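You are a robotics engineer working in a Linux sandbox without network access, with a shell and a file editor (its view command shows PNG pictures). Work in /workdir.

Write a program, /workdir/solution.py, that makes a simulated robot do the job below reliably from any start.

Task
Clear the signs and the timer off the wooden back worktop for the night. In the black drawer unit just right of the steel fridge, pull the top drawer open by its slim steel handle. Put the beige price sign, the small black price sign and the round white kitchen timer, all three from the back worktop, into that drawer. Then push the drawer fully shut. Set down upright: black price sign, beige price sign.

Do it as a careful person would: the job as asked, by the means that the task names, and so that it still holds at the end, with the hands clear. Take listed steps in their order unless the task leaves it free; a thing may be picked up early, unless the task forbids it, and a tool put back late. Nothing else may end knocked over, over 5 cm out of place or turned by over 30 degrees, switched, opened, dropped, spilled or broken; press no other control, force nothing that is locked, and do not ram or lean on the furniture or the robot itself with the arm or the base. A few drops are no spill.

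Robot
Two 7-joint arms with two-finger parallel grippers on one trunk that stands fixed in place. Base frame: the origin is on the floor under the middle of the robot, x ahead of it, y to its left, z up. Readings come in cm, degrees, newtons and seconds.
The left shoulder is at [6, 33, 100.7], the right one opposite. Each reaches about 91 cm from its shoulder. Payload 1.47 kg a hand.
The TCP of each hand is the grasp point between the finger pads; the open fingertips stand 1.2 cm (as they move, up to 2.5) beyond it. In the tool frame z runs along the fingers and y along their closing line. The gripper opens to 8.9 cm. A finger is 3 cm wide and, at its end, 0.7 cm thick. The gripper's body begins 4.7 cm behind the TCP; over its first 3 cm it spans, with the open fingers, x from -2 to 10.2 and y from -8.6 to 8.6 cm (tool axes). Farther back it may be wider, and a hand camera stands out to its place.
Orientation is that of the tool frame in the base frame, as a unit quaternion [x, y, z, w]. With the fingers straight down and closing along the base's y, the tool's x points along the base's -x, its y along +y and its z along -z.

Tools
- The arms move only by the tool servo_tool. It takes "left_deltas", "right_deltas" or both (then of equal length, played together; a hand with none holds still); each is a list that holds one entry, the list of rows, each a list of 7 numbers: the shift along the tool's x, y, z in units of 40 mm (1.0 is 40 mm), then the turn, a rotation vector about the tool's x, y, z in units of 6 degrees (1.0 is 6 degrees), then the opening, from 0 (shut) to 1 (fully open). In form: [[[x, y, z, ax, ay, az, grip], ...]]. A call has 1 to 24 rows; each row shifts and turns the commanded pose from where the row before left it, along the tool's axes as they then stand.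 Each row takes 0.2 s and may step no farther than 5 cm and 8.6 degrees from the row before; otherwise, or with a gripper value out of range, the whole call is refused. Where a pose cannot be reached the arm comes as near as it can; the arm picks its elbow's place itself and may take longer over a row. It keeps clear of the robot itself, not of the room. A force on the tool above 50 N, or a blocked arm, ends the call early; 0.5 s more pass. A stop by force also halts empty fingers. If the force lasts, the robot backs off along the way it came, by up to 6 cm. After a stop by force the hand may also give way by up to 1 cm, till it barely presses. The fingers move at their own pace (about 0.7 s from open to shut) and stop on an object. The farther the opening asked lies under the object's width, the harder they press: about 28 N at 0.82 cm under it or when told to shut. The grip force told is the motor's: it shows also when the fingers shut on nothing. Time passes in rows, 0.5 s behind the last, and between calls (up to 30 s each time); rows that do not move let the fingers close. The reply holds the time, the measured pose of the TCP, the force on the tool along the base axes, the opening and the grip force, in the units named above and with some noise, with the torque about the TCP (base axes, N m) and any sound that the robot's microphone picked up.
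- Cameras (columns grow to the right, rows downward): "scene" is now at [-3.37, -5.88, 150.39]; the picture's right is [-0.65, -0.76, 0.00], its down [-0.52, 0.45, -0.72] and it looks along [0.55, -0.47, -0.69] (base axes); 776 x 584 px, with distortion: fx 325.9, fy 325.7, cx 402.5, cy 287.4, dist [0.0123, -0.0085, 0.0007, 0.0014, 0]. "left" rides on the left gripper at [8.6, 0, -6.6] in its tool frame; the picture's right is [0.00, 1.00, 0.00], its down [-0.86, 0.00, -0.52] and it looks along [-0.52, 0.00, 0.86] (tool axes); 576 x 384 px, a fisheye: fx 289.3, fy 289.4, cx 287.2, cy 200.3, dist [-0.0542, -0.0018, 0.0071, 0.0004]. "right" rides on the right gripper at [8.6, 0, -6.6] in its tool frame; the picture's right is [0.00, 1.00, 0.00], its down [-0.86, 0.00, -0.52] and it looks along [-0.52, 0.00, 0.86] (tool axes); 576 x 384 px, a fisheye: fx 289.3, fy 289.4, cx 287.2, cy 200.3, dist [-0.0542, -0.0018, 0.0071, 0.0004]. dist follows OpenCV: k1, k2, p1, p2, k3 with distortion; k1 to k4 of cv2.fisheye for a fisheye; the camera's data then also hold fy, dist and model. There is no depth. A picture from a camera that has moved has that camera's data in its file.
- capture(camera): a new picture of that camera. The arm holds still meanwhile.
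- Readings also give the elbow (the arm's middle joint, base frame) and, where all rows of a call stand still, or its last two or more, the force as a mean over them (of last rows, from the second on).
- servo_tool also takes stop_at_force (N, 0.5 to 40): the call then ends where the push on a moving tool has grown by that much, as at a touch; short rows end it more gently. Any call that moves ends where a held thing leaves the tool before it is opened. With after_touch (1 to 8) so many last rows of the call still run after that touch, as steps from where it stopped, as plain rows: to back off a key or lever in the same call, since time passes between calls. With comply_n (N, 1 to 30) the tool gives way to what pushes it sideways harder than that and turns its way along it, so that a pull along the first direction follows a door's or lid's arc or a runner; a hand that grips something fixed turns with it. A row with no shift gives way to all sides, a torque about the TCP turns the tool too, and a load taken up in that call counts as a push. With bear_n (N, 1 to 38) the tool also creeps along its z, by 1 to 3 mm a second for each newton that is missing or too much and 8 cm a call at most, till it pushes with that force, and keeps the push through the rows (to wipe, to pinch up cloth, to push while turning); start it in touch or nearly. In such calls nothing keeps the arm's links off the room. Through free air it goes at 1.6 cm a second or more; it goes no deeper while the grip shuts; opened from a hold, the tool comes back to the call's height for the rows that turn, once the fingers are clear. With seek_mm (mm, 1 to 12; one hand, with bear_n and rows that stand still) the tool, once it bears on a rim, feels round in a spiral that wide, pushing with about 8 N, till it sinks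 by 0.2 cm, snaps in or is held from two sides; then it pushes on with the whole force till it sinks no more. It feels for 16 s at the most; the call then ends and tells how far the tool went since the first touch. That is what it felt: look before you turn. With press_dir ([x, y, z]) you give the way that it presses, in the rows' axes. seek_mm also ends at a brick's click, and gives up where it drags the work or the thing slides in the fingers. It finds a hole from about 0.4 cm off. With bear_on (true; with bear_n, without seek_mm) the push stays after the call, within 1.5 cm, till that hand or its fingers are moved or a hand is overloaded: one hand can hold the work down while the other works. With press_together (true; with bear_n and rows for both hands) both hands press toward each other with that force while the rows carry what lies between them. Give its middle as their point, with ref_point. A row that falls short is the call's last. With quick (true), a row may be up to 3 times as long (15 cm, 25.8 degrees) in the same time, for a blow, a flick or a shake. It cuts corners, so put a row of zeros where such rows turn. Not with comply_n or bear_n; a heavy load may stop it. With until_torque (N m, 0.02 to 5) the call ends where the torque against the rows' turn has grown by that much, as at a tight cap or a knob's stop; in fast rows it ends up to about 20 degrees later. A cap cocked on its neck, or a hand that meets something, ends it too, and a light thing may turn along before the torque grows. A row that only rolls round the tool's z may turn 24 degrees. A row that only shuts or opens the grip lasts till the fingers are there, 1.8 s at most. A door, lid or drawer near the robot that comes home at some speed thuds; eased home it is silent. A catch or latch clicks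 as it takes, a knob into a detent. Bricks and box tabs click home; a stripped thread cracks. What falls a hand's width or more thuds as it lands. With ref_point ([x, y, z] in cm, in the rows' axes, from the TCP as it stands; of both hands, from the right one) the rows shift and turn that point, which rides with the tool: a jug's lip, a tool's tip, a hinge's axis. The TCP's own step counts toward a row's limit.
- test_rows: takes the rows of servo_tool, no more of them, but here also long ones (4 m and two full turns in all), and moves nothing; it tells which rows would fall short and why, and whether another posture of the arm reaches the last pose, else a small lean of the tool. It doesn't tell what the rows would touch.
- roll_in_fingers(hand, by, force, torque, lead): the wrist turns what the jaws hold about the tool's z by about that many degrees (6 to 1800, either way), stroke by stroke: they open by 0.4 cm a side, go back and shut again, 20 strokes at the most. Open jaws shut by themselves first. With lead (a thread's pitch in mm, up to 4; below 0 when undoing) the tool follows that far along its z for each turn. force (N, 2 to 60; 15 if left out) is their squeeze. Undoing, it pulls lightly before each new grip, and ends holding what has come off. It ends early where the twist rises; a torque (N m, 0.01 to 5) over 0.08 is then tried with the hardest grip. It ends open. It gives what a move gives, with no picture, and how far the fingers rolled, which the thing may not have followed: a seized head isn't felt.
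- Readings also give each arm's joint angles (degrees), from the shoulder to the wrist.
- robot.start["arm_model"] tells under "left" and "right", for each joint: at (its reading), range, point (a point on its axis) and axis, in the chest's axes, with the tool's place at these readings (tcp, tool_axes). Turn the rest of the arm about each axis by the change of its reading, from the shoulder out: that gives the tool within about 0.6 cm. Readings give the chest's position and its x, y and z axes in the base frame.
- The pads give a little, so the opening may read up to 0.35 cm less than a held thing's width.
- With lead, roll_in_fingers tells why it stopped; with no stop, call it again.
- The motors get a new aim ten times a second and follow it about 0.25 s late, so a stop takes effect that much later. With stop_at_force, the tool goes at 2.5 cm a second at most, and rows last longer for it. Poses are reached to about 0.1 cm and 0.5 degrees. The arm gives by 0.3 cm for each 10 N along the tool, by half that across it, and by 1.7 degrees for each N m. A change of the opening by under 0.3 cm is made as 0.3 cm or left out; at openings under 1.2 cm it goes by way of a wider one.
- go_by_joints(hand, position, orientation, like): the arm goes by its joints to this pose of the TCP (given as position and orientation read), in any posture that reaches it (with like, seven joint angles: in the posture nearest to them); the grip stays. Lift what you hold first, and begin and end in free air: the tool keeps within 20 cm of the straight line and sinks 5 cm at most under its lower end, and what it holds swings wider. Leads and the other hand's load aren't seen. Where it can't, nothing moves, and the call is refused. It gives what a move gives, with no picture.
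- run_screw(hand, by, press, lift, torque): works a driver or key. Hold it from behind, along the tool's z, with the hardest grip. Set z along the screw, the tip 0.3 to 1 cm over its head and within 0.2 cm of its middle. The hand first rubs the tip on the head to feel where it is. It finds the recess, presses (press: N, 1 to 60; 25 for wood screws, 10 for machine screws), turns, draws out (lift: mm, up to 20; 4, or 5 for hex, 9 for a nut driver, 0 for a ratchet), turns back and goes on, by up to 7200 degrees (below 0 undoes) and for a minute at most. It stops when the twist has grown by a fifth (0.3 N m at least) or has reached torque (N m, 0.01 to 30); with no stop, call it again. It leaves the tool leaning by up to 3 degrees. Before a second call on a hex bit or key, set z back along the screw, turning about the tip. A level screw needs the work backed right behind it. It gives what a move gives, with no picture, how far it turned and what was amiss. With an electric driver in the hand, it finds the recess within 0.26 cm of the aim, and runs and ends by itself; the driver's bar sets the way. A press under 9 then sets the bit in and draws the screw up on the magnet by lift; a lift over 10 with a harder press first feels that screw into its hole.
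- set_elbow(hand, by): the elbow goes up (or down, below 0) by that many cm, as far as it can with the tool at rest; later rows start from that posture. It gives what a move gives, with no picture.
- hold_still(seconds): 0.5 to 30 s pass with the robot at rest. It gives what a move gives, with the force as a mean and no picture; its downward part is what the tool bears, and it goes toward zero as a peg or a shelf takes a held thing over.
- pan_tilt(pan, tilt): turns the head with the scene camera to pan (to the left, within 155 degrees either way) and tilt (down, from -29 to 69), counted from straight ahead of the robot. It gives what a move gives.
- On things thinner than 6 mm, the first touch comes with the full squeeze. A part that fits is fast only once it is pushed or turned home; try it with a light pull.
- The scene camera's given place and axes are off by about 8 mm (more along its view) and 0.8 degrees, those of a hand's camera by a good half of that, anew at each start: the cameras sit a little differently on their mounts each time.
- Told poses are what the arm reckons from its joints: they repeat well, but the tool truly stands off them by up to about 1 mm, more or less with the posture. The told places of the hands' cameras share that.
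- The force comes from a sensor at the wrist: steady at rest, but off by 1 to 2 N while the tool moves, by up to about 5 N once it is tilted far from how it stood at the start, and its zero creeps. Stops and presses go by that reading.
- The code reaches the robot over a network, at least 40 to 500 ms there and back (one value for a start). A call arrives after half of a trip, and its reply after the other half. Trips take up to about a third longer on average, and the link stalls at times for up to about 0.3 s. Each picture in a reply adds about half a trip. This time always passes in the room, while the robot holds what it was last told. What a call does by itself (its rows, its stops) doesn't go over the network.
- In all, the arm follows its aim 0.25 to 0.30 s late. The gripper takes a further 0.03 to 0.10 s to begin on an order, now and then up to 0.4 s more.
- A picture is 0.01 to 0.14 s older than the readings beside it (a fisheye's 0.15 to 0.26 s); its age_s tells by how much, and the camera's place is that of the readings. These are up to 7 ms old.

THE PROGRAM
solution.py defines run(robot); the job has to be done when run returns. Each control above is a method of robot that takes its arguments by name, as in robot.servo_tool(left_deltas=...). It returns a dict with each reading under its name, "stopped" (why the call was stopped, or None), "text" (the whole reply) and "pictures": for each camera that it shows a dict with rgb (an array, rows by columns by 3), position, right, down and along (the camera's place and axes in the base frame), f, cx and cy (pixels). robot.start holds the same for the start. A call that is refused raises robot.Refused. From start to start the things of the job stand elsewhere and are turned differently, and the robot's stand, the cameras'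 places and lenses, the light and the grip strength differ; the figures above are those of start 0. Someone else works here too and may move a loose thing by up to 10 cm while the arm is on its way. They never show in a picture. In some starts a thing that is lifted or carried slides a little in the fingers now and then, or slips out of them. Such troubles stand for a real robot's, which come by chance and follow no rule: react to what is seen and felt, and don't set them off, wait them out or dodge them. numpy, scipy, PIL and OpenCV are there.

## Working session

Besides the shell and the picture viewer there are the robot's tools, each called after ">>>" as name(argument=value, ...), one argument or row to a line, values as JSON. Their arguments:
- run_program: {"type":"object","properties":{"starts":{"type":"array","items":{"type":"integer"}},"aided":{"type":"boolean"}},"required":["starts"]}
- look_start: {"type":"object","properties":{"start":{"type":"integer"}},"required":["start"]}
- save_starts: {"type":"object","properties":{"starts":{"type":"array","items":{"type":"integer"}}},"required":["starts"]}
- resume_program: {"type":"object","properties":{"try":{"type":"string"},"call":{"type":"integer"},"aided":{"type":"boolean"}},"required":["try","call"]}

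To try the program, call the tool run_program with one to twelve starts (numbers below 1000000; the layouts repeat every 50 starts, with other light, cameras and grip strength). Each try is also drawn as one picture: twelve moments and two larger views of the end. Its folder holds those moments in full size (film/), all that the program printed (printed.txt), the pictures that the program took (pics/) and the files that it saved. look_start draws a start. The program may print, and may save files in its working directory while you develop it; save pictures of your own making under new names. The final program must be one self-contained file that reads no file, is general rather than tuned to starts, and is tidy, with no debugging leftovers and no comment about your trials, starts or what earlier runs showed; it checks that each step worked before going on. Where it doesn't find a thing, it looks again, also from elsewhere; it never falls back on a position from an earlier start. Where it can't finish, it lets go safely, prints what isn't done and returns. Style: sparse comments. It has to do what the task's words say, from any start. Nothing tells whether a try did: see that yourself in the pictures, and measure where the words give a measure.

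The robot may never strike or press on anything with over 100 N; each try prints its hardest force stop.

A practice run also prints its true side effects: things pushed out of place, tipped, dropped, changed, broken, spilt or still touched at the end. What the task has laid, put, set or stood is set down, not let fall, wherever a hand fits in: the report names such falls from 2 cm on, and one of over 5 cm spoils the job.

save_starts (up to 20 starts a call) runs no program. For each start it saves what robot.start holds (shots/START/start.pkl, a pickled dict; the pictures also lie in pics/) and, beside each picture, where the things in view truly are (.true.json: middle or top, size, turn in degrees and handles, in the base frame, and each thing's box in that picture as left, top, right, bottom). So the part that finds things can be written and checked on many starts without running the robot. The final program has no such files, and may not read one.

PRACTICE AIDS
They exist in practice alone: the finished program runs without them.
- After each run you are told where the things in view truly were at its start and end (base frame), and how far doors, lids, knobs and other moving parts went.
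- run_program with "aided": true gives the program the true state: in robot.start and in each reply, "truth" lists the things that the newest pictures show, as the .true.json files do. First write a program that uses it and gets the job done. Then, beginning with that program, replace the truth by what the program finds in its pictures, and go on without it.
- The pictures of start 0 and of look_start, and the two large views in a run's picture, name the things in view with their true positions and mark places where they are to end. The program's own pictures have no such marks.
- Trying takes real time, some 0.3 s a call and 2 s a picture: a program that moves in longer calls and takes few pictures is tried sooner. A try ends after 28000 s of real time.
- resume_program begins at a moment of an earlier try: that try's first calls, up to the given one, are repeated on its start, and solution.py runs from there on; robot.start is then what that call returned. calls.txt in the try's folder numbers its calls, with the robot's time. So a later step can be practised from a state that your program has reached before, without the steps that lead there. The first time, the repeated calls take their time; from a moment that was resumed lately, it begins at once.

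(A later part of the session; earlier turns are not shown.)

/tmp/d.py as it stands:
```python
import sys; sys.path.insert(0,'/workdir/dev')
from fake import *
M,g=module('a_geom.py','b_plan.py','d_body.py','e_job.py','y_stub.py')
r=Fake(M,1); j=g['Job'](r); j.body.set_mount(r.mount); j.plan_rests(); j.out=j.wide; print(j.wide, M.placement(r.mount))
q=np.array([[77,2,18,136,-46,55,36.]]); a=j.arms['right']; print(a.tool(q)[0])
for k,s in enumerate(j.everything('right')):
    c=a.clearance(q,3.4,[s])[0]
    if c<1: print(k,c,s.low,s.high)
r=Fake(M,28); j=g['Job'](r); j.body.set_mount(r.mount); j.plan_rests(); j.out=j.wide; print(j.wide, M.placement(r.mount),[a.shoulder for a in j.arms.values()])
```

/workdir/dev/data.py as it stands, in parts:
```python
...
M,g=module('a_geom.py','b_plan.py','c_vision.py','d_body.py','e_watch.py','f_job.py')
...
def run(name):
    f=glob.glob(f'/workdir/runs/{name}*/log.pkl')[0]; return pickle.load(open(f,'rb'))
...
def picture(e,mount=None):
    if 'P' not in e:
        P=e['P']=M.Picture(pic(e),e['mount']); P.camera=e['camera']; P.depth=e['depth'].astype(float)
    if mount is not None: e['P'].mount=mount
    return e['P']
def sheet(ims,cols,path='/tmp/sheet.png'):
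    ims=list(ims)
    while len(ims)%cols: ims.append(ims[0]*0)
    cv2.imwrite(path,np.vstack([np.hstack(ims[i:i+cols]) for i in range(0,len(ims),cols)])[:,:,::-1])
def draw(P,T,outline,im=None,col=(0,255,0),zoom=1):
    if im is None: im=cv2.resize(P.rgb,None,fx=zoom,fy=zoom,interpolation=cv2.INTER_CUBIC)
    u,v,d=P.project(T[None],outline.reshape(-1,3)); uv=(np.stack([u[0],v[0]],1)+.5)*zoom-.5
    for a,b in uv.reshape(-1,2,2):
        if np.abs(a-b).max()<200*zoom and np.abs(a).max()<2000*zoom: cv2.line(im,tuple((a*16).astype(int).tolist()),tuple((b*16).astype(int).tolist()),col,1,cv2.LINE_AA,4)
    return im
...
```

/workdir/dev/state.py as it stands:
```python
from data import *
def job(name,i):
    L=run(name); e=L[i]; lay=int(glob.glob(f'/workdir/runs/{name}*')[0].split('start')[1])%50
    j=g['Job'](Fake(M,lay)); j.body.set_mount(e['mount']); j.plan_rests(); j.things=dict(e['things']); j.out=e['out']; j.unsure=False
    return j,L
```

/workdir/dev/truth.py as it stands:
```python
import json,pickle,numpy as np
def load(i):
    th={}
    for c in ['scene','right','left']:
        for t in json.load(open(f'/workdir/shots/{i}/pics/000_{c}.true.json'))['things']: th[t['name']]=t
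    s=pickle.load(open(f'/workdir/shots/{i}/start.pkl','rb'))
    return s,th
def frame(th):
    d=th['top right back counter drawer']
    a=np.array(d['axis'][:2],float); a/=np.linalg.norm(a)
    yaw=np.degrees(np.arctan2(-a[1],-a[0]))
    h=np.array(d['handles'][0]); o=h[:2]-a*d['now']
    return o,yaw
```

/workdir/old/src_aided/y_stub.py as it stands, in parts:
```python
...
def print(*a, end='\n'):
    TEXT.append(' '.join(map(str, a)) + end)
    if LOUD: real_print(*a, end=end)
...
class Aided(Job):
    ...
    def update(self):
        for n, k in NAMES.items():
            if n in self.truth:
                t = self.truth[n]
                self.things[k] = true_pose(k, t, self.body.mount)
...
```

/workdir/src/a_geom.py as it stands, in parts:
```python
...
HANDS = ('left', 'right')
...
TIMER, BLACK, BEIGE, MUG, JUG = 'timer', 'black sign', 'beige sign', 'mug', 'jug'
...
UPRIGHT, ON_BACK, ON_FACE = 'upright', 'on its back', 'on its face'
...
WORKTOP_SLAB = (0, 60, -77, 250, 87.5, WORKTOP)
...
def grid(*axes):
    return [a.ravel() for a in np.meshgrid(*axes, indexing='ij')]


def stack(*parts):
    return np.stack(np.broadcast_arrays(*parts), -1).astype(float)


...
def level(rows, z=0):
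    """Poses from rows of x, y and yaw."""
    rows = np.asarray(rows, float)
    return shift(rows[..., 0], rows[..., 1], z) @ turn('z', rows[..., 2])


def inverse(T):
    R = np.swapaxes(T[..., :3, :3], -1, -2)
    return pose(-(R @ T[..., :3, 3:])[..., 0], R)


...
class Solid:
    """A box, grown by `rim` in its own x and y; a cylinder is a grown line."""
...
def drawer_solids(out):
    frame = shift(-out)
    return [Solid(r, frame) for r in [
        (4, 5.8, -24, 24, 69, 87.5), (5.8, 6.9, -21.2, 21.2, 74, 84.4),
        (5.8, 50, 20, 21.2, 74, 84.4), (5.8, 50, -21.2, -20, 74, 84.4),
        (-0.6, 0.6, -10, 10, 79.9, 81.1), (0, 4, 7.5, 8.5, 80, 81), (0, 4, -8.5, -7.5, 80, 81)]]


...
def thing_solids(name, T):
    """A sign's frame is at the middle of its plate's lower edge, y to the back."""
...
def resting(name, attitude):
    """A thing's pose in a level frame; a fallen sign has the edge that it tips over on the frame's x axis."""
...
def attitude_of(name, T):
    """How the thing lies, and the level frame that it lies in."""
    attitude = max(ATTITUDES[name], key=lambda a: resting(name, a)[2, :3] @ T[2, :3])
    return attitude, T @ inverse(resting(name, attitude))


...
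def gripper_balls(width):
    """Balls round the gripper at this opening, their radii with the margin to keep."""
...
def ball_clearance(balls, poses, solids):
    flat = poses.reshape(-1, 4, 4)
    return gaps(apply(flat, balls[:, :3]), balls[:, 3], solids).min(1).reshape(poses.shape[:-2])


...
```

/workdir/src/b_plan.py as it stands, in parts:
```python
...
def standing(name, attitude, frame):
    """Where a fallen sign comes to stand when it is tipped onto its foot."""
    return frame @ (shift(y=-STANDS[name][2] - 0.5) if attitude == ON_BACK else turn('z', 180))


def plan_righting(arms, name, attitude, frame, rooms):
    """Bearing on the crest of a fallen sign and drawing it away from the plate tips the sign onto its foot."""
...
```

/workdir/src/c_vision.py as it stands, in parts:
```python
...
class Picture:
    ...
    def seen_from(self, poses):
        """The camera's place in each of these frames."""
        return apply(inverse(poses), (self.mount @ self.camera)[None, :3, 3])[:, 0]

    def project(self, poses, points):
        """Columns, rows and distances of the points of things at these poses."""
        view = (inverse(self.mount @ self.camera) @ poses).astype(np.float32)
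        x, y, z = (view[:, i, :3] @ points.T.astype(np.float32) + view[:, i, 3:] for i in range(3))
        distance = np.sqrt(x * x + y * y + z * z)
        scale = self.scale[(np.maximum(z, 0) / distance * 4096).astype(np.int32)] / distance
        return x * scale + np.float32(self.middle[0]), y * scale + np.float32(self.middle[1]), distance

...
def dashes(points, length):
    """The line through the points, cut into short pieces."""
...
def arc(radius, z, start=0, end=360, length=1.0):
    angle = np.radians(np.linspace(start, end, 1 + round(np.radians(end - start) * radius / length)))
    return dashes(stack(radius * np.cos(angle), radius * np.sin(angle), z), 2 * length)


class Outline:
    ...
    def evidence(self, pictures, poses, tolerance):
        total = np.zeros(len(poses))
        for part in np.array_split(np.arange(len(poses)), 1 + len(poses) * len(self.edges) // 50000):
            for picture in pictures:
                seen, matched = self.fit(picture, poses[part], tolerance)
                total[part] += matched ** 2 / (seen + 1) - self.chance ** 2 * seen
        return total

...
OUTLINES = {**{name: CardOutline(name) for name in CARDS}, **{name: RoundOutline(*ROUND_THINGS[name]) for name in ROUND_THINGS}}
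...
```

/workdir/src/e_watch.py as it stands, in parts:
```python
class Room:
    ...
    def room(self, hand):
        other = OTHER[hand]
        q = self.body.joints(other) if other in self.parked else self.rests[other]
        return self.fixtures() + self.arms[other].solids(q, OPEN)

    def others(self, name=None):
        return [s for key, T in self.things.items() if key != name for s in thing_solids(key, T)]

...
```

```bash
cd /workdir; cat > /tmp/a.py <<'E'
import sys; sys.path.insert(0,'/workdir/dev')
from state import *
globals().update(g)
for rn,i,name in (('029_start66',16,BEIGE),):
    j,L=job(rn,i)
    T=level((-3.1,1.5,-126.5),76.8)@resting(name,ON_FACE)
    att,frame=attitude_of(name,T)
    near = drawer_solids(j.out) + j.others(name) + [Solid(WORKTOP_SLAB)]
    rooms = {hand: j.room(hand) + near for hand in HANDS}
    t=plan_righting(j.arms,name,att,frame,rooms)
    print(t.hand,t.cost); print((inverse(frame)@t.way[2]).round(2))
    up=standing(name,att,frame)
    print('clear to upright plate', ball_clearance(gripper_balls(0), t.way[-2][None], thing_solids(name,up)[:1]))
E
python3 /tmp/a.py; grep -n "TIP" runs/029_start6[1-5]/notes.txt runs/029_start6[89]/notes.txt | cut -c1-150; grep -n -B1 "TIP beige" runs/029_start6[12]/notes.txt | cut -c1-150; sed -n 1,5p runs/029_start66/calls.txt | cut -c1-200
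```

```text
right 4.733734755340288
[[ 0.  -1.  -0.3  0.6]
 [-0.9 -0.1  0.3  0.9]
 [-0.3  0.2 -0.9  6.2]
 [ 0.   0.   0.   1. ]]
clear to upright plate [-0.1]
runs/029_start61/notes.txt:25:TIP beige sign True right 4.27 [-10.1   0.6  76.8 -77.4] 
runs/029_start61/notes.txt:39:TIP black sign True left 0.46 [ -12.3   13.4   76.8 -102.1] 
runs/029_start62/notes.txt:26:TIP beige sign True left 1.98 [ -8.5  -8.2  76.8 135.6] on its face
runs/029_start62/notes.txt:41:TIP black sign True right 1.13 [-16.2 -15.3  76.8 -25.8] 
runs/029_start63/notes.txt:21:TIP beige sign True right 0.56 [-17.3   4.   76.8 -72. ] 
runs/029_start69/notes.txt:25:TIP beige sign True left 0.45 [  -9.    16.6   76.8 -159.1] 
runs/029_start69/notes.txt:36:TIP black sign True left 0.21 [-10.4  -2.   76.8 138.4] 
runs/029_start61/notes.txt-24-  press 4.50 [-11.7   0.3  83.3] 0.00
runs/029_start61/notes.txt:25:TIP beige sign True right 4.27 [-10.1   0.6  76.8 -77.4] 
--
runs/029_start62/notes.txt-25-  press 3.90 [-9.9 -8.7 83.4] 0.00
runs/029_start62/notes.txt:26:TIP beige sign True left 1.98 [ -8.5  -8.2  76.8 135.6] on its face
1 8.2 s go_by_joints
2 10.6 s go_by_joints
3 10.7 s capture
4 14.2 s go_by_joints
5 17.2 s go_by_joints
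```

```bash
cd /workdir; python3 dev/data.py 029_start66 '(-1,0,79)' '[14,15,16,17,18,19,32,33]' 80
```

```text
(no output)
```

View /tmp/sheet.png

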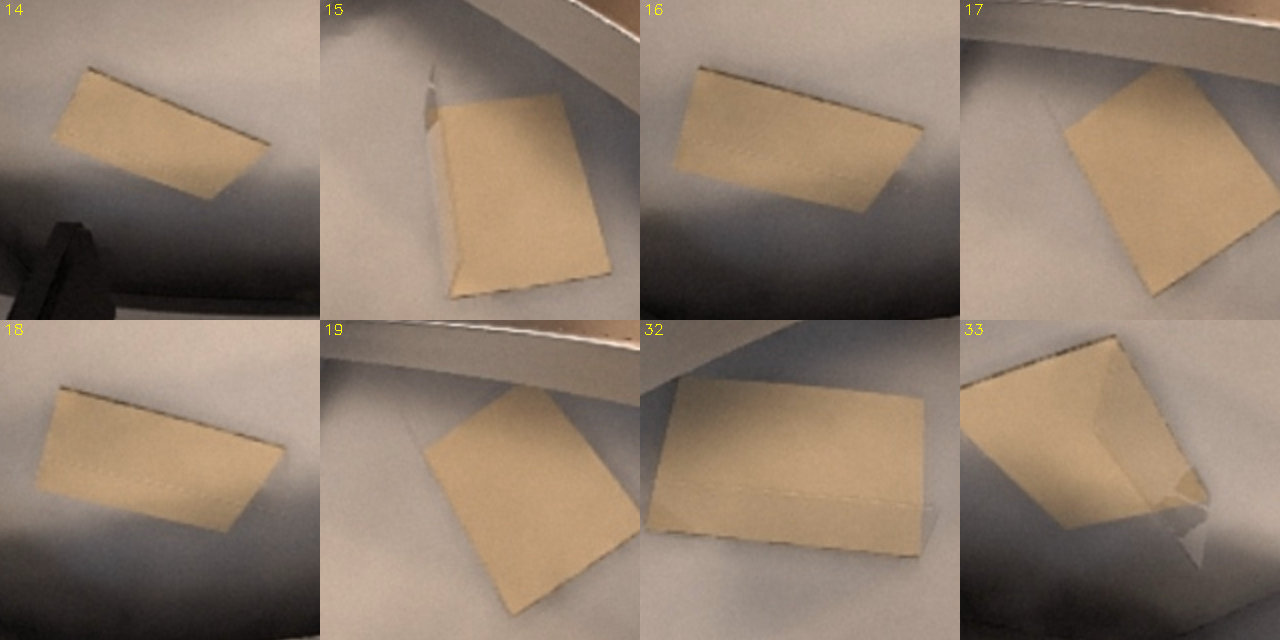

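```bash
cd /workdir; cat > /tmp/lt.py <<'E'
import sys; sys.path.insert(0,'/workdir/dev')
from data import *
globals().update(g)
ims=[]
for r,pt,ns in (('029_start62',(-18.2,12,-160),(33,34)),('029_start64',(-7.6,-1.6,6.3),(31,32)),('029_start65',(-6.2,-5,154),(30,31)),('029_start68',(-16.9,-11.4,-64),(55,56))):
    L=run(r); Ps=[picture(L[i]) for i in ns]
    res=[]
    for d in (0,90,180,270):
        x,y,a=grid(np.arange(-1.5,1.6,.25),np.arange(-1.5,1.6,.25),np.arange(-15,16,3))
        Ts=level(stack(x+pt[0],y+pt[1],a+pt[2]+d),76.8)@resting(TIMER,ON_BACK)
        ev=OUTLINES[TIMER].evidence(Ps,Ts,0.15); res.append((round(ev.max()),Ts[ev.argmax()]))
    print(r,[a for a,_ in res])
    T=res[0][1]
    for i,P in zip(ns,Ps):
        im=draw(P,T,np.array([[(0,0,0),(0,0,9)]]),None,(0,255,0),3); im=draw(P,T,arc(2.8,5.8),im,(255,0,0),3);im=draw(P,T,arc(3.1,3.5),im,(0,0,255),3)
        u,v,_=P.project(T[None],np.array([(0,0,3.)])); c=np.array([u.mean(),v.mean()]).clip(60,P.size-60).astype(int)*3
        ims.append(im[c[1]-180:c[1]+180,c[0]-180:c[0]+180])
sheet(ims,4)
E
python3 /tmp/lt.py | cut -c1-400
```

```text
Traceback (most recent call last):
  File "/tmp/lt.py", line 6, in <module>
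    L=run(r); Ps=[picture(L[i]) for i in ns]
  File "/tmp/sol_8006.py", line 1596, in run
    job, undone = Job(robot), []
                  ~~~^^^^^^^
  File "/tmp/sol_8006.py", line 1375, in __init__
    super().__init__(robot)
    ~~~~~~~~~~~~~~~~^^^^^^^
  File "/tmp/sol_8006.py", line 1215, in __init__
    super().__init__(robot)
    ~~~~~~~~~~~~~~~~^^^^^^^
  File "/tmp/sol_8006.py", line 1151, in __init__
    self.body = Body(robot)
                ~~~~^^^^^^^
  File "/tmp/sol_8006.py", line 1035, in __init__
    self.robot, self.reading = robot, robot.start
                                      ^^^^^^^^^^^
AttributeError: 'str' object has no attribute 'start'
```

View /tmp/sheet.png

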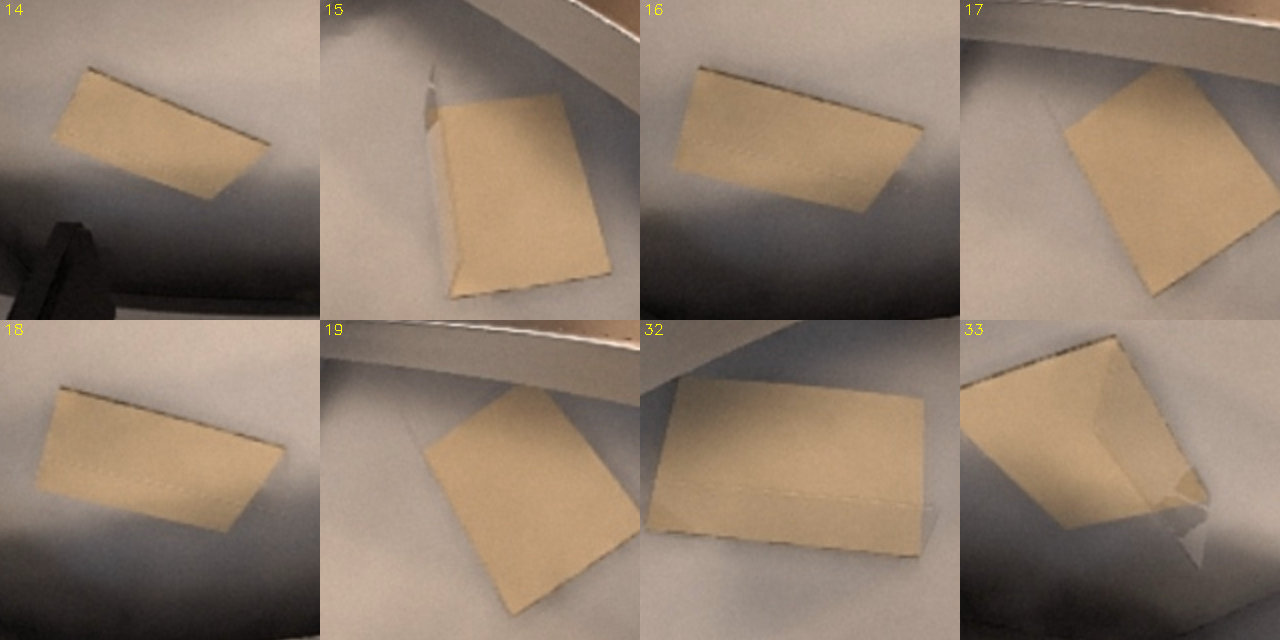

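```bash
cd /workdir; cat >> dev/state.py <<'E'
def everything(ns):
    ns.update({k:v for k,v in g.items() if k not in ('run','__name__','__file__','__builtins__')})
E
sed -i 's/^globals().update(g)/from state import everything; everything(globals())/' /tmp/lt.py; python3 /tmp/lt.py | cut -c1-400
```

```text
029_start62 [224, 66, 37, 97]
029_start64 [304, 76, 100, 54]
029_start65 [215, 29, 85, 60]
029_start68 [356, 80, 107, 106]
```

View /tmp/sheet.png

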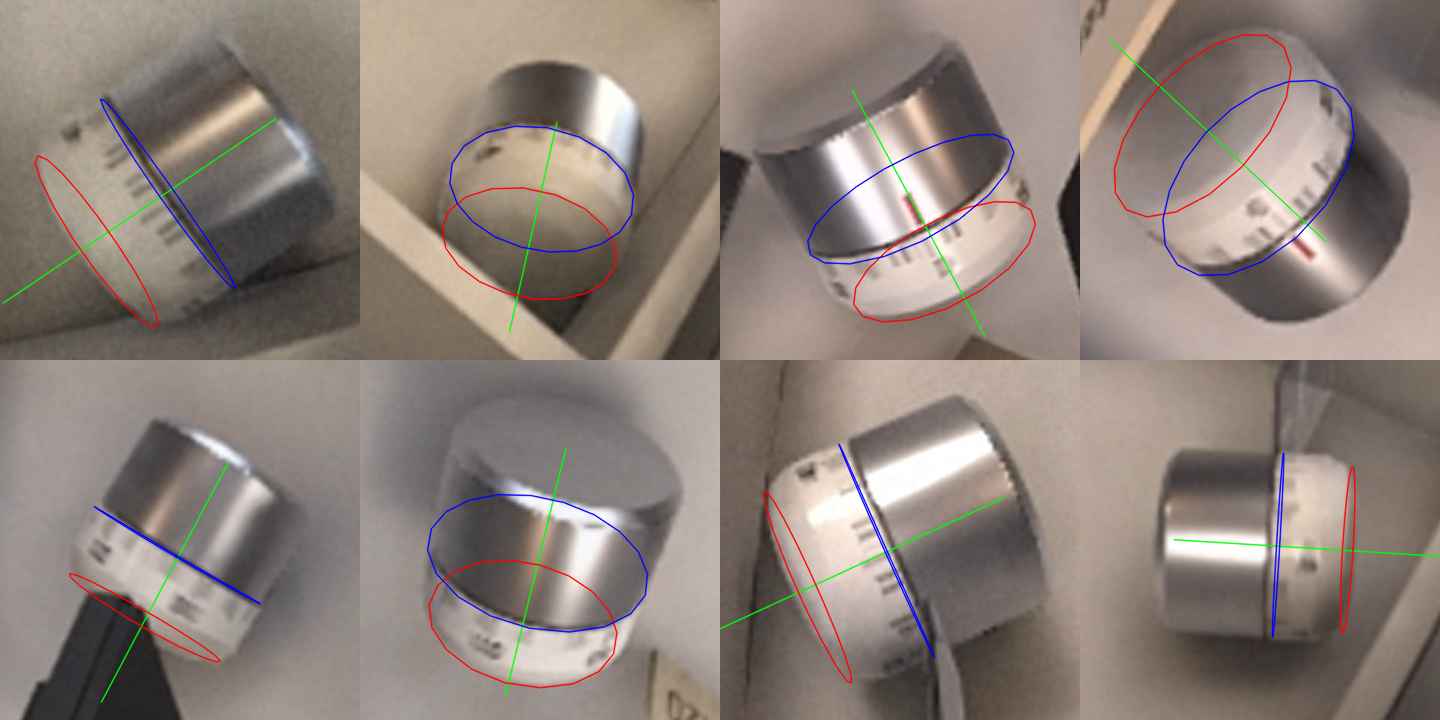

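```bash
cd /workdir; cat dev/fake.py | head -60; ls shots | head -40 | tr '\n' ' '; python3 - <<'E'
import json,glob
t=json.load(open(sorted(glob.glob('shots/0/pics/*scene.true.json')+glob.glob('shots/0/*scene.true.json'))[0]))
for x in (t if isinstance(t,list) else t.get('things',t)): print(x)
E
```

```text
"""Kinematic stand-in for the robot, for planner checks."""
import sys,time,pickle,copy; sys.path[:0]=['/workdir/dev']
import numpy as np
from truth import load,frame
def module(*files):
    g={'__name__':'sol'}; src=''.join(open('/workdir/src/'+f).read() for f in files); open('/tmp/sol_%d.py'%__import__('os').getpid(),'w').write(src)
    exec(compile(src,'/tmp/sol_%d.py'%__import__('os').getpid(),'exec'),g); return type('M',(),{k:staticmethod(v) if callable(v) else v for k,v in g.items() if not k.startswith('__')}),g
class Refused(Exception): pass
class Fake:
    Refused=Refused
    def __init__(s,M,i):
        s.M=M; st,th=load(i); s.start=dict(st); s.arms={h:M.Arm(st,h) for h in M.HANDS}
        s.q={h:np.array(st[h+'_joint angles'],float) for h in M.HANDS}; s.w={h:8.9 for h in M.HANDS}; s.t=0; s.calls=0; s.obj=None
        o,yaw=frame(th); s.mount=M.inverse(M.pose((*o,0))@M.turn('z',yaw)); s.th=th; s.rng=np.random.default_rng(i); s.expect=0
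    def reading(s,stopped=None):
        r={'stopped':stopped,'text':'','time_s':round(s.t,1)}; s.calls+=1
        for h,a in s.arms.items():
            T=a.tool(s.q[h])[0]; r[h+'_position']=T[:3,3].tolist(); r[h+'_orientation']=s.M.Rotation.from_matrix(T[:3,:3]).as_quat().tolist()
            r[h+'_joint angles']=s.q[h].tolist(); r[h+'_grip_width']=max(s.w[h],s.expect) if s.w[h]<0.1 else s.w[h]; r[h+'_wrist_force']=[0,0,0]
        return r
    def go_by_joints(s,hand,position,orientation,like):
        q=np.array(like)+s.rng.normal(size=7)*0.7; T=s.arms[hand].tool(np.array(like))
        q,ok=s.arms[hand].solve(T,q[None]); s.q[hand]=q[0]; s.t+=2; return s.reading()
    def pan_tilt(s,pan,tilt): return s.reading()
    def servo_tool(s,left_deltas=None,right_deltas=None,**o):
        h='left' if left_deltas else 'right'; rows=np.array((left_deltas or right_deltas)[0]); a=s.arms[h]; T=a.tool(s.q[h])[0]
        assert len(rows)<=24 and (np.linalg.norm(rows[:,:3],axis=1)<=1.25).all() and (np.linalg.norm(rows[:,3:6],axis=1)<=8.6/6).all() and (rows[:,6]>=0).all() and (rows[:,6]<=1).all()
        for r in rows:
            T=T@s.M.pose(r[:3]*4,s.M.Rotation.from_rotvec(r[3:6]*6,degrees=True).as_matrix())
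            q,ok=a.solve(T[None],s.q[h][None]); s.q[h]=q[0]; s.w[h]=r[6]*8.9; s.t+=.2
            if not ok[0]: s.short=getattr(s,'short',0)+1
        s.t+=.6; return s.reading()
0 1 10 11 12 13 14 15 16 17 18 19 2 20 21 22 23 24 25 26 27 28 29 3 4 5 6 7 8 9 {'name': 'top right back counter drawer', 'centre': [69.0, -42.1, 78.8], 'handles': [[51.6, -24.7, 80.5]], 'moves': 'slides', 'axis': [-0.71, 0.71, 0.0], 'now': 3.0, 'shut_open': [0.0, 47.5], 'box': [222, 308, 409, 349]}
{'name': 'kitchen timer', 'centre': [36.6, -52.9, 92.7], 'size': [6.2, 6.2, 3.4], 'yaw': -51.0, 'tilt': 0, 'foot_top_z': [91.0, 94.4], 'box': [421, 283, 447, 299]}
{'name': 'price sign', 'centre': [61.5, -35.6, 93.9], 'size': [7.8, 2.7, 5.7], 'yaw': -143.0, 'tilt': 0, 'foot_top_z': [91.0, 96.7], 'box': [307, 254, 340, 278]}
{'name': 'beige price sign', 'centre': [67.7, -46.7, 95.0], 'size': [12.0, 4.2, 8.1], 'yaw': 109.0, 'tilt': 0, 'foot_top_z': [91.0, 99.1], 'box': [328, 229, 363, 257]}
{'name': 'dial', 'centre': [36.6, -52.9, 95.8], 'moves': 'turns', 'axis': [0.0, 0.0, -1.0], 'pivot': [36.6, -52.9, 94.9], 'now': 0.0, 'shut_open': [0.0, 355.0], 'box': [422, 268, 448, 290]}
{'name': 'oven time dial', 'centre': [24.6, -58.9, 147.5], 'handles': [[24.4, -58.7, 147.5]], 'moves': 'turns', 'axis': [0.71, -0.71, 0.0], 'pivot': [25.4, -59.7, 147.5], 'now': 0.0, 'shut_open': [0.0, 180.0], 'box': [552, -17, 580, 14]}
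{'name': 'oven door', 'centre': [17.0, -67.9, 122.9], 'handles': [[13.2, -64.1, 134.5]], 'moves': 'turns', 'axis': [-0.71, -0.71, 0.0], 'pivot': [17.1, -68.0, 104.8], 'now': 0.0, 'shut_open': [0.0, 88.0], 'box': [472, 57, 764, 270]}
```

```bash
cd /workdir; cat > /tmp/b.py <<'E'
import sys; sys.path.insert(0,'/workdir/dev')
from data import *
ims=[]
for r in ('029_start61','029_start62','029_start63','029_start68'):
    L=run(r); P=picture(L[5],L[-1]['mount'])
    im=P.rgb.copy()
    O=np.array([[(x,-40,91),(x,40,91)] for x in (20,30,40,50)]+[[(10,y,91),(50,y,91)] for y in (-20,0,20)],float)
    O=np.concatenate([M.dashes(o,2) for o in O])
    ims.append(draw(P,np.eye(4),O[::2],im))
sheet(ims,2)
E
python3 /tmp/b.py
```

```text
(no output)
```

View /tmp/sheet.png

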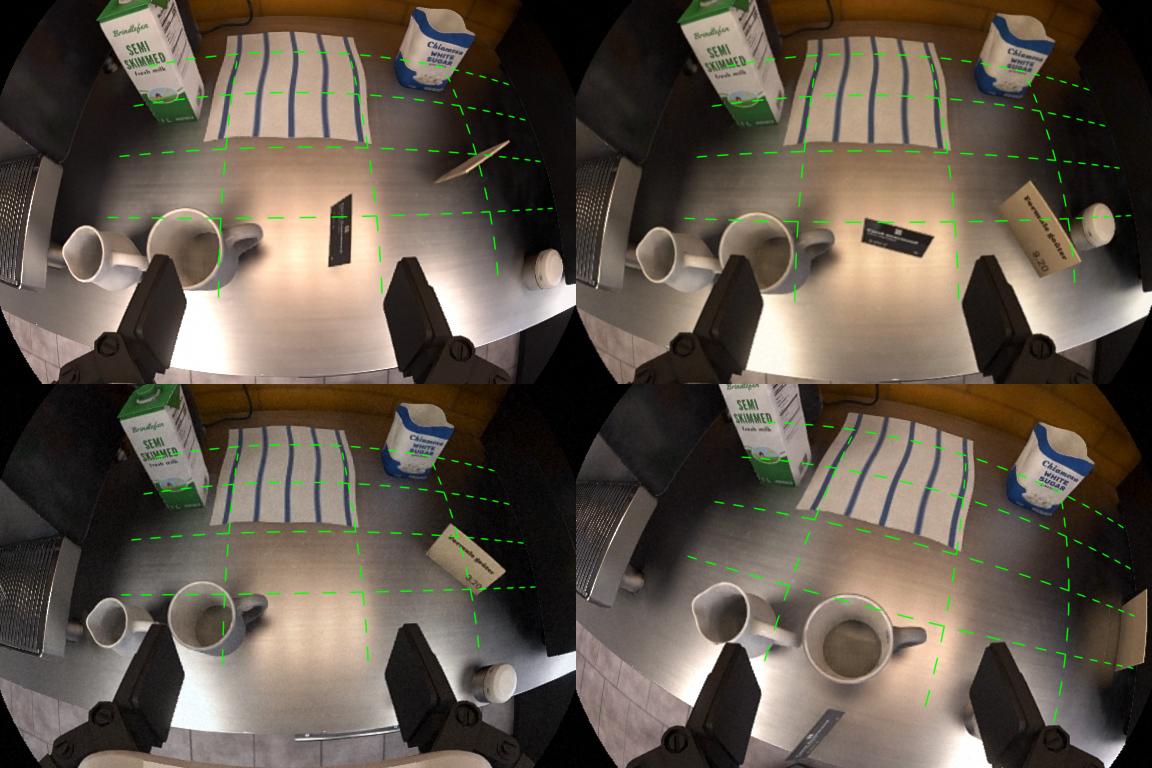

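```bash
cd /workdir; cp -r src /workdir/old/src_029; ls old dev; grep -l "resume\|RESUME" -r old dev 2>/dev/null | head; tail -25 runs/028_start52/solution.py | cut -c1-200; head -3 runs/028_start52/calls.txt; cat dev/all.sh; cat dev/offline.py | head -60
```

```text
dev:
__pycache__
all.sh
base.py
build.sh
caps.txt
carve.pkl
carve.py
carve2.py
data.py
fake.py
fing.py
lines.py
lint.py
mont.py
offline.py
ov.py
prof.py
sheet.py
state.py
truth.py
viz.py

old:
dev
src_029
src_aided
x_exp.py
x_swing.py
x_top.py
y_stub.py
old/x_top.py
old/x_exp.py
old/src_aided/x_top.py
old/src_aided/x_exp.py
    try: _run(robot)
    finally:
        log('cpu', time.process_time())
        if KEEP: open('notes.txt', 'w').write(''.join(TEXT)); pickle.dump(LOG, open('log.pkl', 'wb'))

def run(robot):
    job = Job(robot); job.find_counter(); job.plan_rests(); body = job.body
    job.park('left'); job.park('right'); hand = 'right'; arm = job.arms[hand]; lines = []
    def direct(b):
        T = (inverse(body.mount) @ arm.tool(b))[0]; t = body.reading['time_s']
        try: body.reading = robot.go_by_joints(hand=hand, position=T[:3, 3].tolist(), like=b.tolist(), orientation=Rotation.from_matrix(T[:3, :3]).as_quat().tolist())
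        except robot.Refused: return 'REF'
        return '%s %.1f' % ('ok' if np.abs(body.joints(hand) - b).max() < 12 else body.joints(hand).round(), body.reading['time_s'] - t)
    def home(a):
        for _ in range(4):
            if np.abs(body.joints(hand) - a).max() < 3: return
            job.go(hand, a, OPEN)
    for a, b in (([0, -35, 0, 95, 0, 25, 0], [10, -28, 6, 114, -7, -21, 11]), ([15, -29, -9, 88, 9, 68, -24], [19, -23, 0, 100, 25, 11, -3]), ([39, -36, -16, 141, 9, 26, -3], [20, -61, 8, 128, 14, 75,
        a, b = np.array(a, float), np.array(b, float)
        for f in (1, 1, 0.95, 0.9, 0.8, 0.6, 0.4, 1.1, 1.3, 1.6):
            home(a); lines.append('%s to %.2f %s' % (body.joints(hand).round(), f, direct(a + f * (b - a))))
        for f in (-0.3, 0.1, 0.25, 0.5, 0.75):
            home(a + f * (b - a)); lines.append('%s from %.2f %s' % (body.joints(hand).round(), f, direct(b)))
        home(b); lines.append('%s back %s' % (body.joints(hand).round(), direct(a)))
    open('swings.txt', 'w').write('\n'.join(lines))
1 8.0 s go_by_joints
2 11.6 s go_by_joints
3 13.6 s go_by_joints
export OMP_NUM_THREADS=1 OPENBLAS_NUM_THREADS=1; (python3 dev/offline.py $(seq 0 14) > /tmp/o1.txt 2>&1 &  python3 dev/offline.py $(seq 15 29) > /tmp/o2.txt 2>&1; wait); cat /tmp/o1.txt /tmp/o2.txt | grep -v "^  plan" | cut -c1-190 | paste -sd' ' | sed 's/start/\nstart/g; s/  */ /g'
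from fake import *
M,g=module('a_geom.py','b_plan.py','c_vision.py','d_body.py','e_watch.py','f_job.py','y_debug.py')
NAMES={'beige price sign':M.BEIGE,'price sign':M.BLACK,'kitchen timer':M.TIMER,'mug':M.MUG,'milk jug':M.JUG}
OFF={M.BEIGE:(0,-1.85),M.BLACK:(0,-1.15),M.TIMER:(0,0),M.MUG:(-1.9,0),M.JUG:(-1.9,0)}
def true_pose(name,t,mount):
    c=M.apply(mount,[t['centre']])[0]; return M.pose((c[0],c[1],91))@M.turn('z',t['yaw']+M.placement(mount)[3])@M.shift(*OFF[name])
class Pic(g['Picture']):
    def __init__(s,cam): s.mount=np.eye(4); s.camera=cam
    def without(s,*a): return s
faces=[]
class Off(g['Job']):
    def picture(s,camera,data=None): return Pic(s.body.tool(camera)@M.HAND_CAMERA)
    def find_counter(s):
        s.body.set_mount(s.body.robot.mount); s.true={k:true_pose(k,s.body.robot.th[n],s.body.mount) for n,k in NAMES.items() if n in s.body.robot.th}; s.true.update(s.extra)
    def measure_drawer(s,p=()):
        if p: s.out=3.
        else: s.look_along((-s.out,0,80.5),0,55,30); s.out*=s.out>1.5
    def sight(s,name,pictures,att,*a):
        T=s.things.get(name,s.true.get(name))
        if a and name in M.STANDS: faces.append(abs(M.unit(pictures[-1].camera[:3,3]-M.middle(name,T))@(T@M.turn('x',-14))[:3,1]))
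        if T is None: print('  no truth',name); T=M.shift(50,30,91)
        return [(999,T)]
    def strays(s,*a): return set()
    def undisturbed(s,name,hand): s.body.robot.expect=M.GRIP_WIDTHS[name]; return True
    def slide(s,goal): s.body.robot.expect=1.17; super().slide(goal)
    def set_down(s,hand,opening,zero): s.body.move(hand,M.shift(z=-(3 if s.body.tool(hand)[2,3]<90 else 2.2))@s.body.tool(hand)); s.body.grip(hand,opening)
g['fit_counter']=lambda *a:(np.eye(4),1); g['KEEP']=False
if __name__=='__main__':
  for i in map(int,sys.argv[1:]):
    r=Fake(M,i); j=Off(r); j.extra={}; t=time.time(); print('start',i); g['TEXT'].clear(); faces.clear()
    try: j.work()
    except M.Failure as e: print('  FAILURE',e)
    for l in g['TEXT']:
        if l[:2].isupper() or l.startswith('plan'): print(' ',l[:170],end='\n'*(len(l)>170))
    print('  done',round(time.time()-t),'s; sim',round(r.t),'calls',r.calls,'short',getattr(r,'short',0),'face',np.sort(faces)[:3].round(2).tolist(),flush=True)
```

```bash
cd /workdir; grep -n -A14 "DROP black" runs/029_start63/notes.txt | cut -c1-150; cat > /tmp/b.py <<'E'
import sys; sys.path.insert(0,'/workdir/dev')
from data import *
ims=[]
for r,i in (('029_start66',14),('029_start66',32),('029_start66',16),('029_start66',54)):
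    L=run(r); P=picture(L[i],L[-1]['mount']); print(P.seen_from(np.eye(4)[None]))
    im=P.rgb.copy()
    O=np.array([[(x,-20,z),(x,20,z)] for x,z in ((0,88),(4,76.8),(10,76.8),(16,76.8))],float)
    O=np.concatenate([M.dashes(o,2) for o in O])
    ims.append(draw(P,np.eye(4),O[::2],im))
sheet(ims,2)
E
python3 /tmp/b.py
```

```text
28:DROP black sign 17 [  0.4  -4.8  93.2 142.3  -0.   -0. ]
29- sight black sign [21] [ -1.    8.4  91.  -85.9] on its back [50, 42, 39]
30- sight black sign [21, 22] [  1.3 -11.9  76.8 -99. ]  [34, 25, 8]
31- sight black sign [21, 22, 23] [ 0.7 -5.1 76.8 87.1]  [38, 31, 25]
32- sight black sign [21, 22, 23, 24] [  3.5 -12.2  91.   67.1]  [43, 26, 16]
33-UNCONFIRMED black sign
34-WRONG black sign true [  4.5 -12.3  77.7] -112.00 mine [ 2.   8.6 91.9] [ -1.    8.4  91.  -85.9] on its back
35- sight black sign [25, 26, 27, 28, 29, 30, 31, 32, 33] [ 37.1 -12.1  91.  -89.9] on its back [76, 74, 63]
36- sight black sign [34] [33.3 -1.1 91.   1. ]  [53, 23, 22]
37- sight black sign [34, 35] [ 41.6 -12.   91.   77.8]  [48, 41, 30]
38- sight black sign [34, 35, 36] [ 41.5 -12.1  91.   81.3]  [45, 41, 17]
39- sight black sign [34, 35, 36, 37] [34.9 -0.2 91.   6.7] on its face [55, 46, 19]
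40-UNCONFIRMED black sign
41-WRONG black sign true [  4.5 -12.3  77.7] -112.00 mine [33.3  0.1 93.8] [33.3 -1.1 91.   1. ] 
42- sight black sign [38, 39, 40, 41, 42, 43, 44, 45, 46] [ 41.6 -11.7  91.   81.7]  [118, 104, 83]
[[-27.7   8.2  97.5]]
[[ -9.    4.9 100.3]]
[[-21.6   7.   97.5]]
[[ -8.9 -13.8 102.1]]
```

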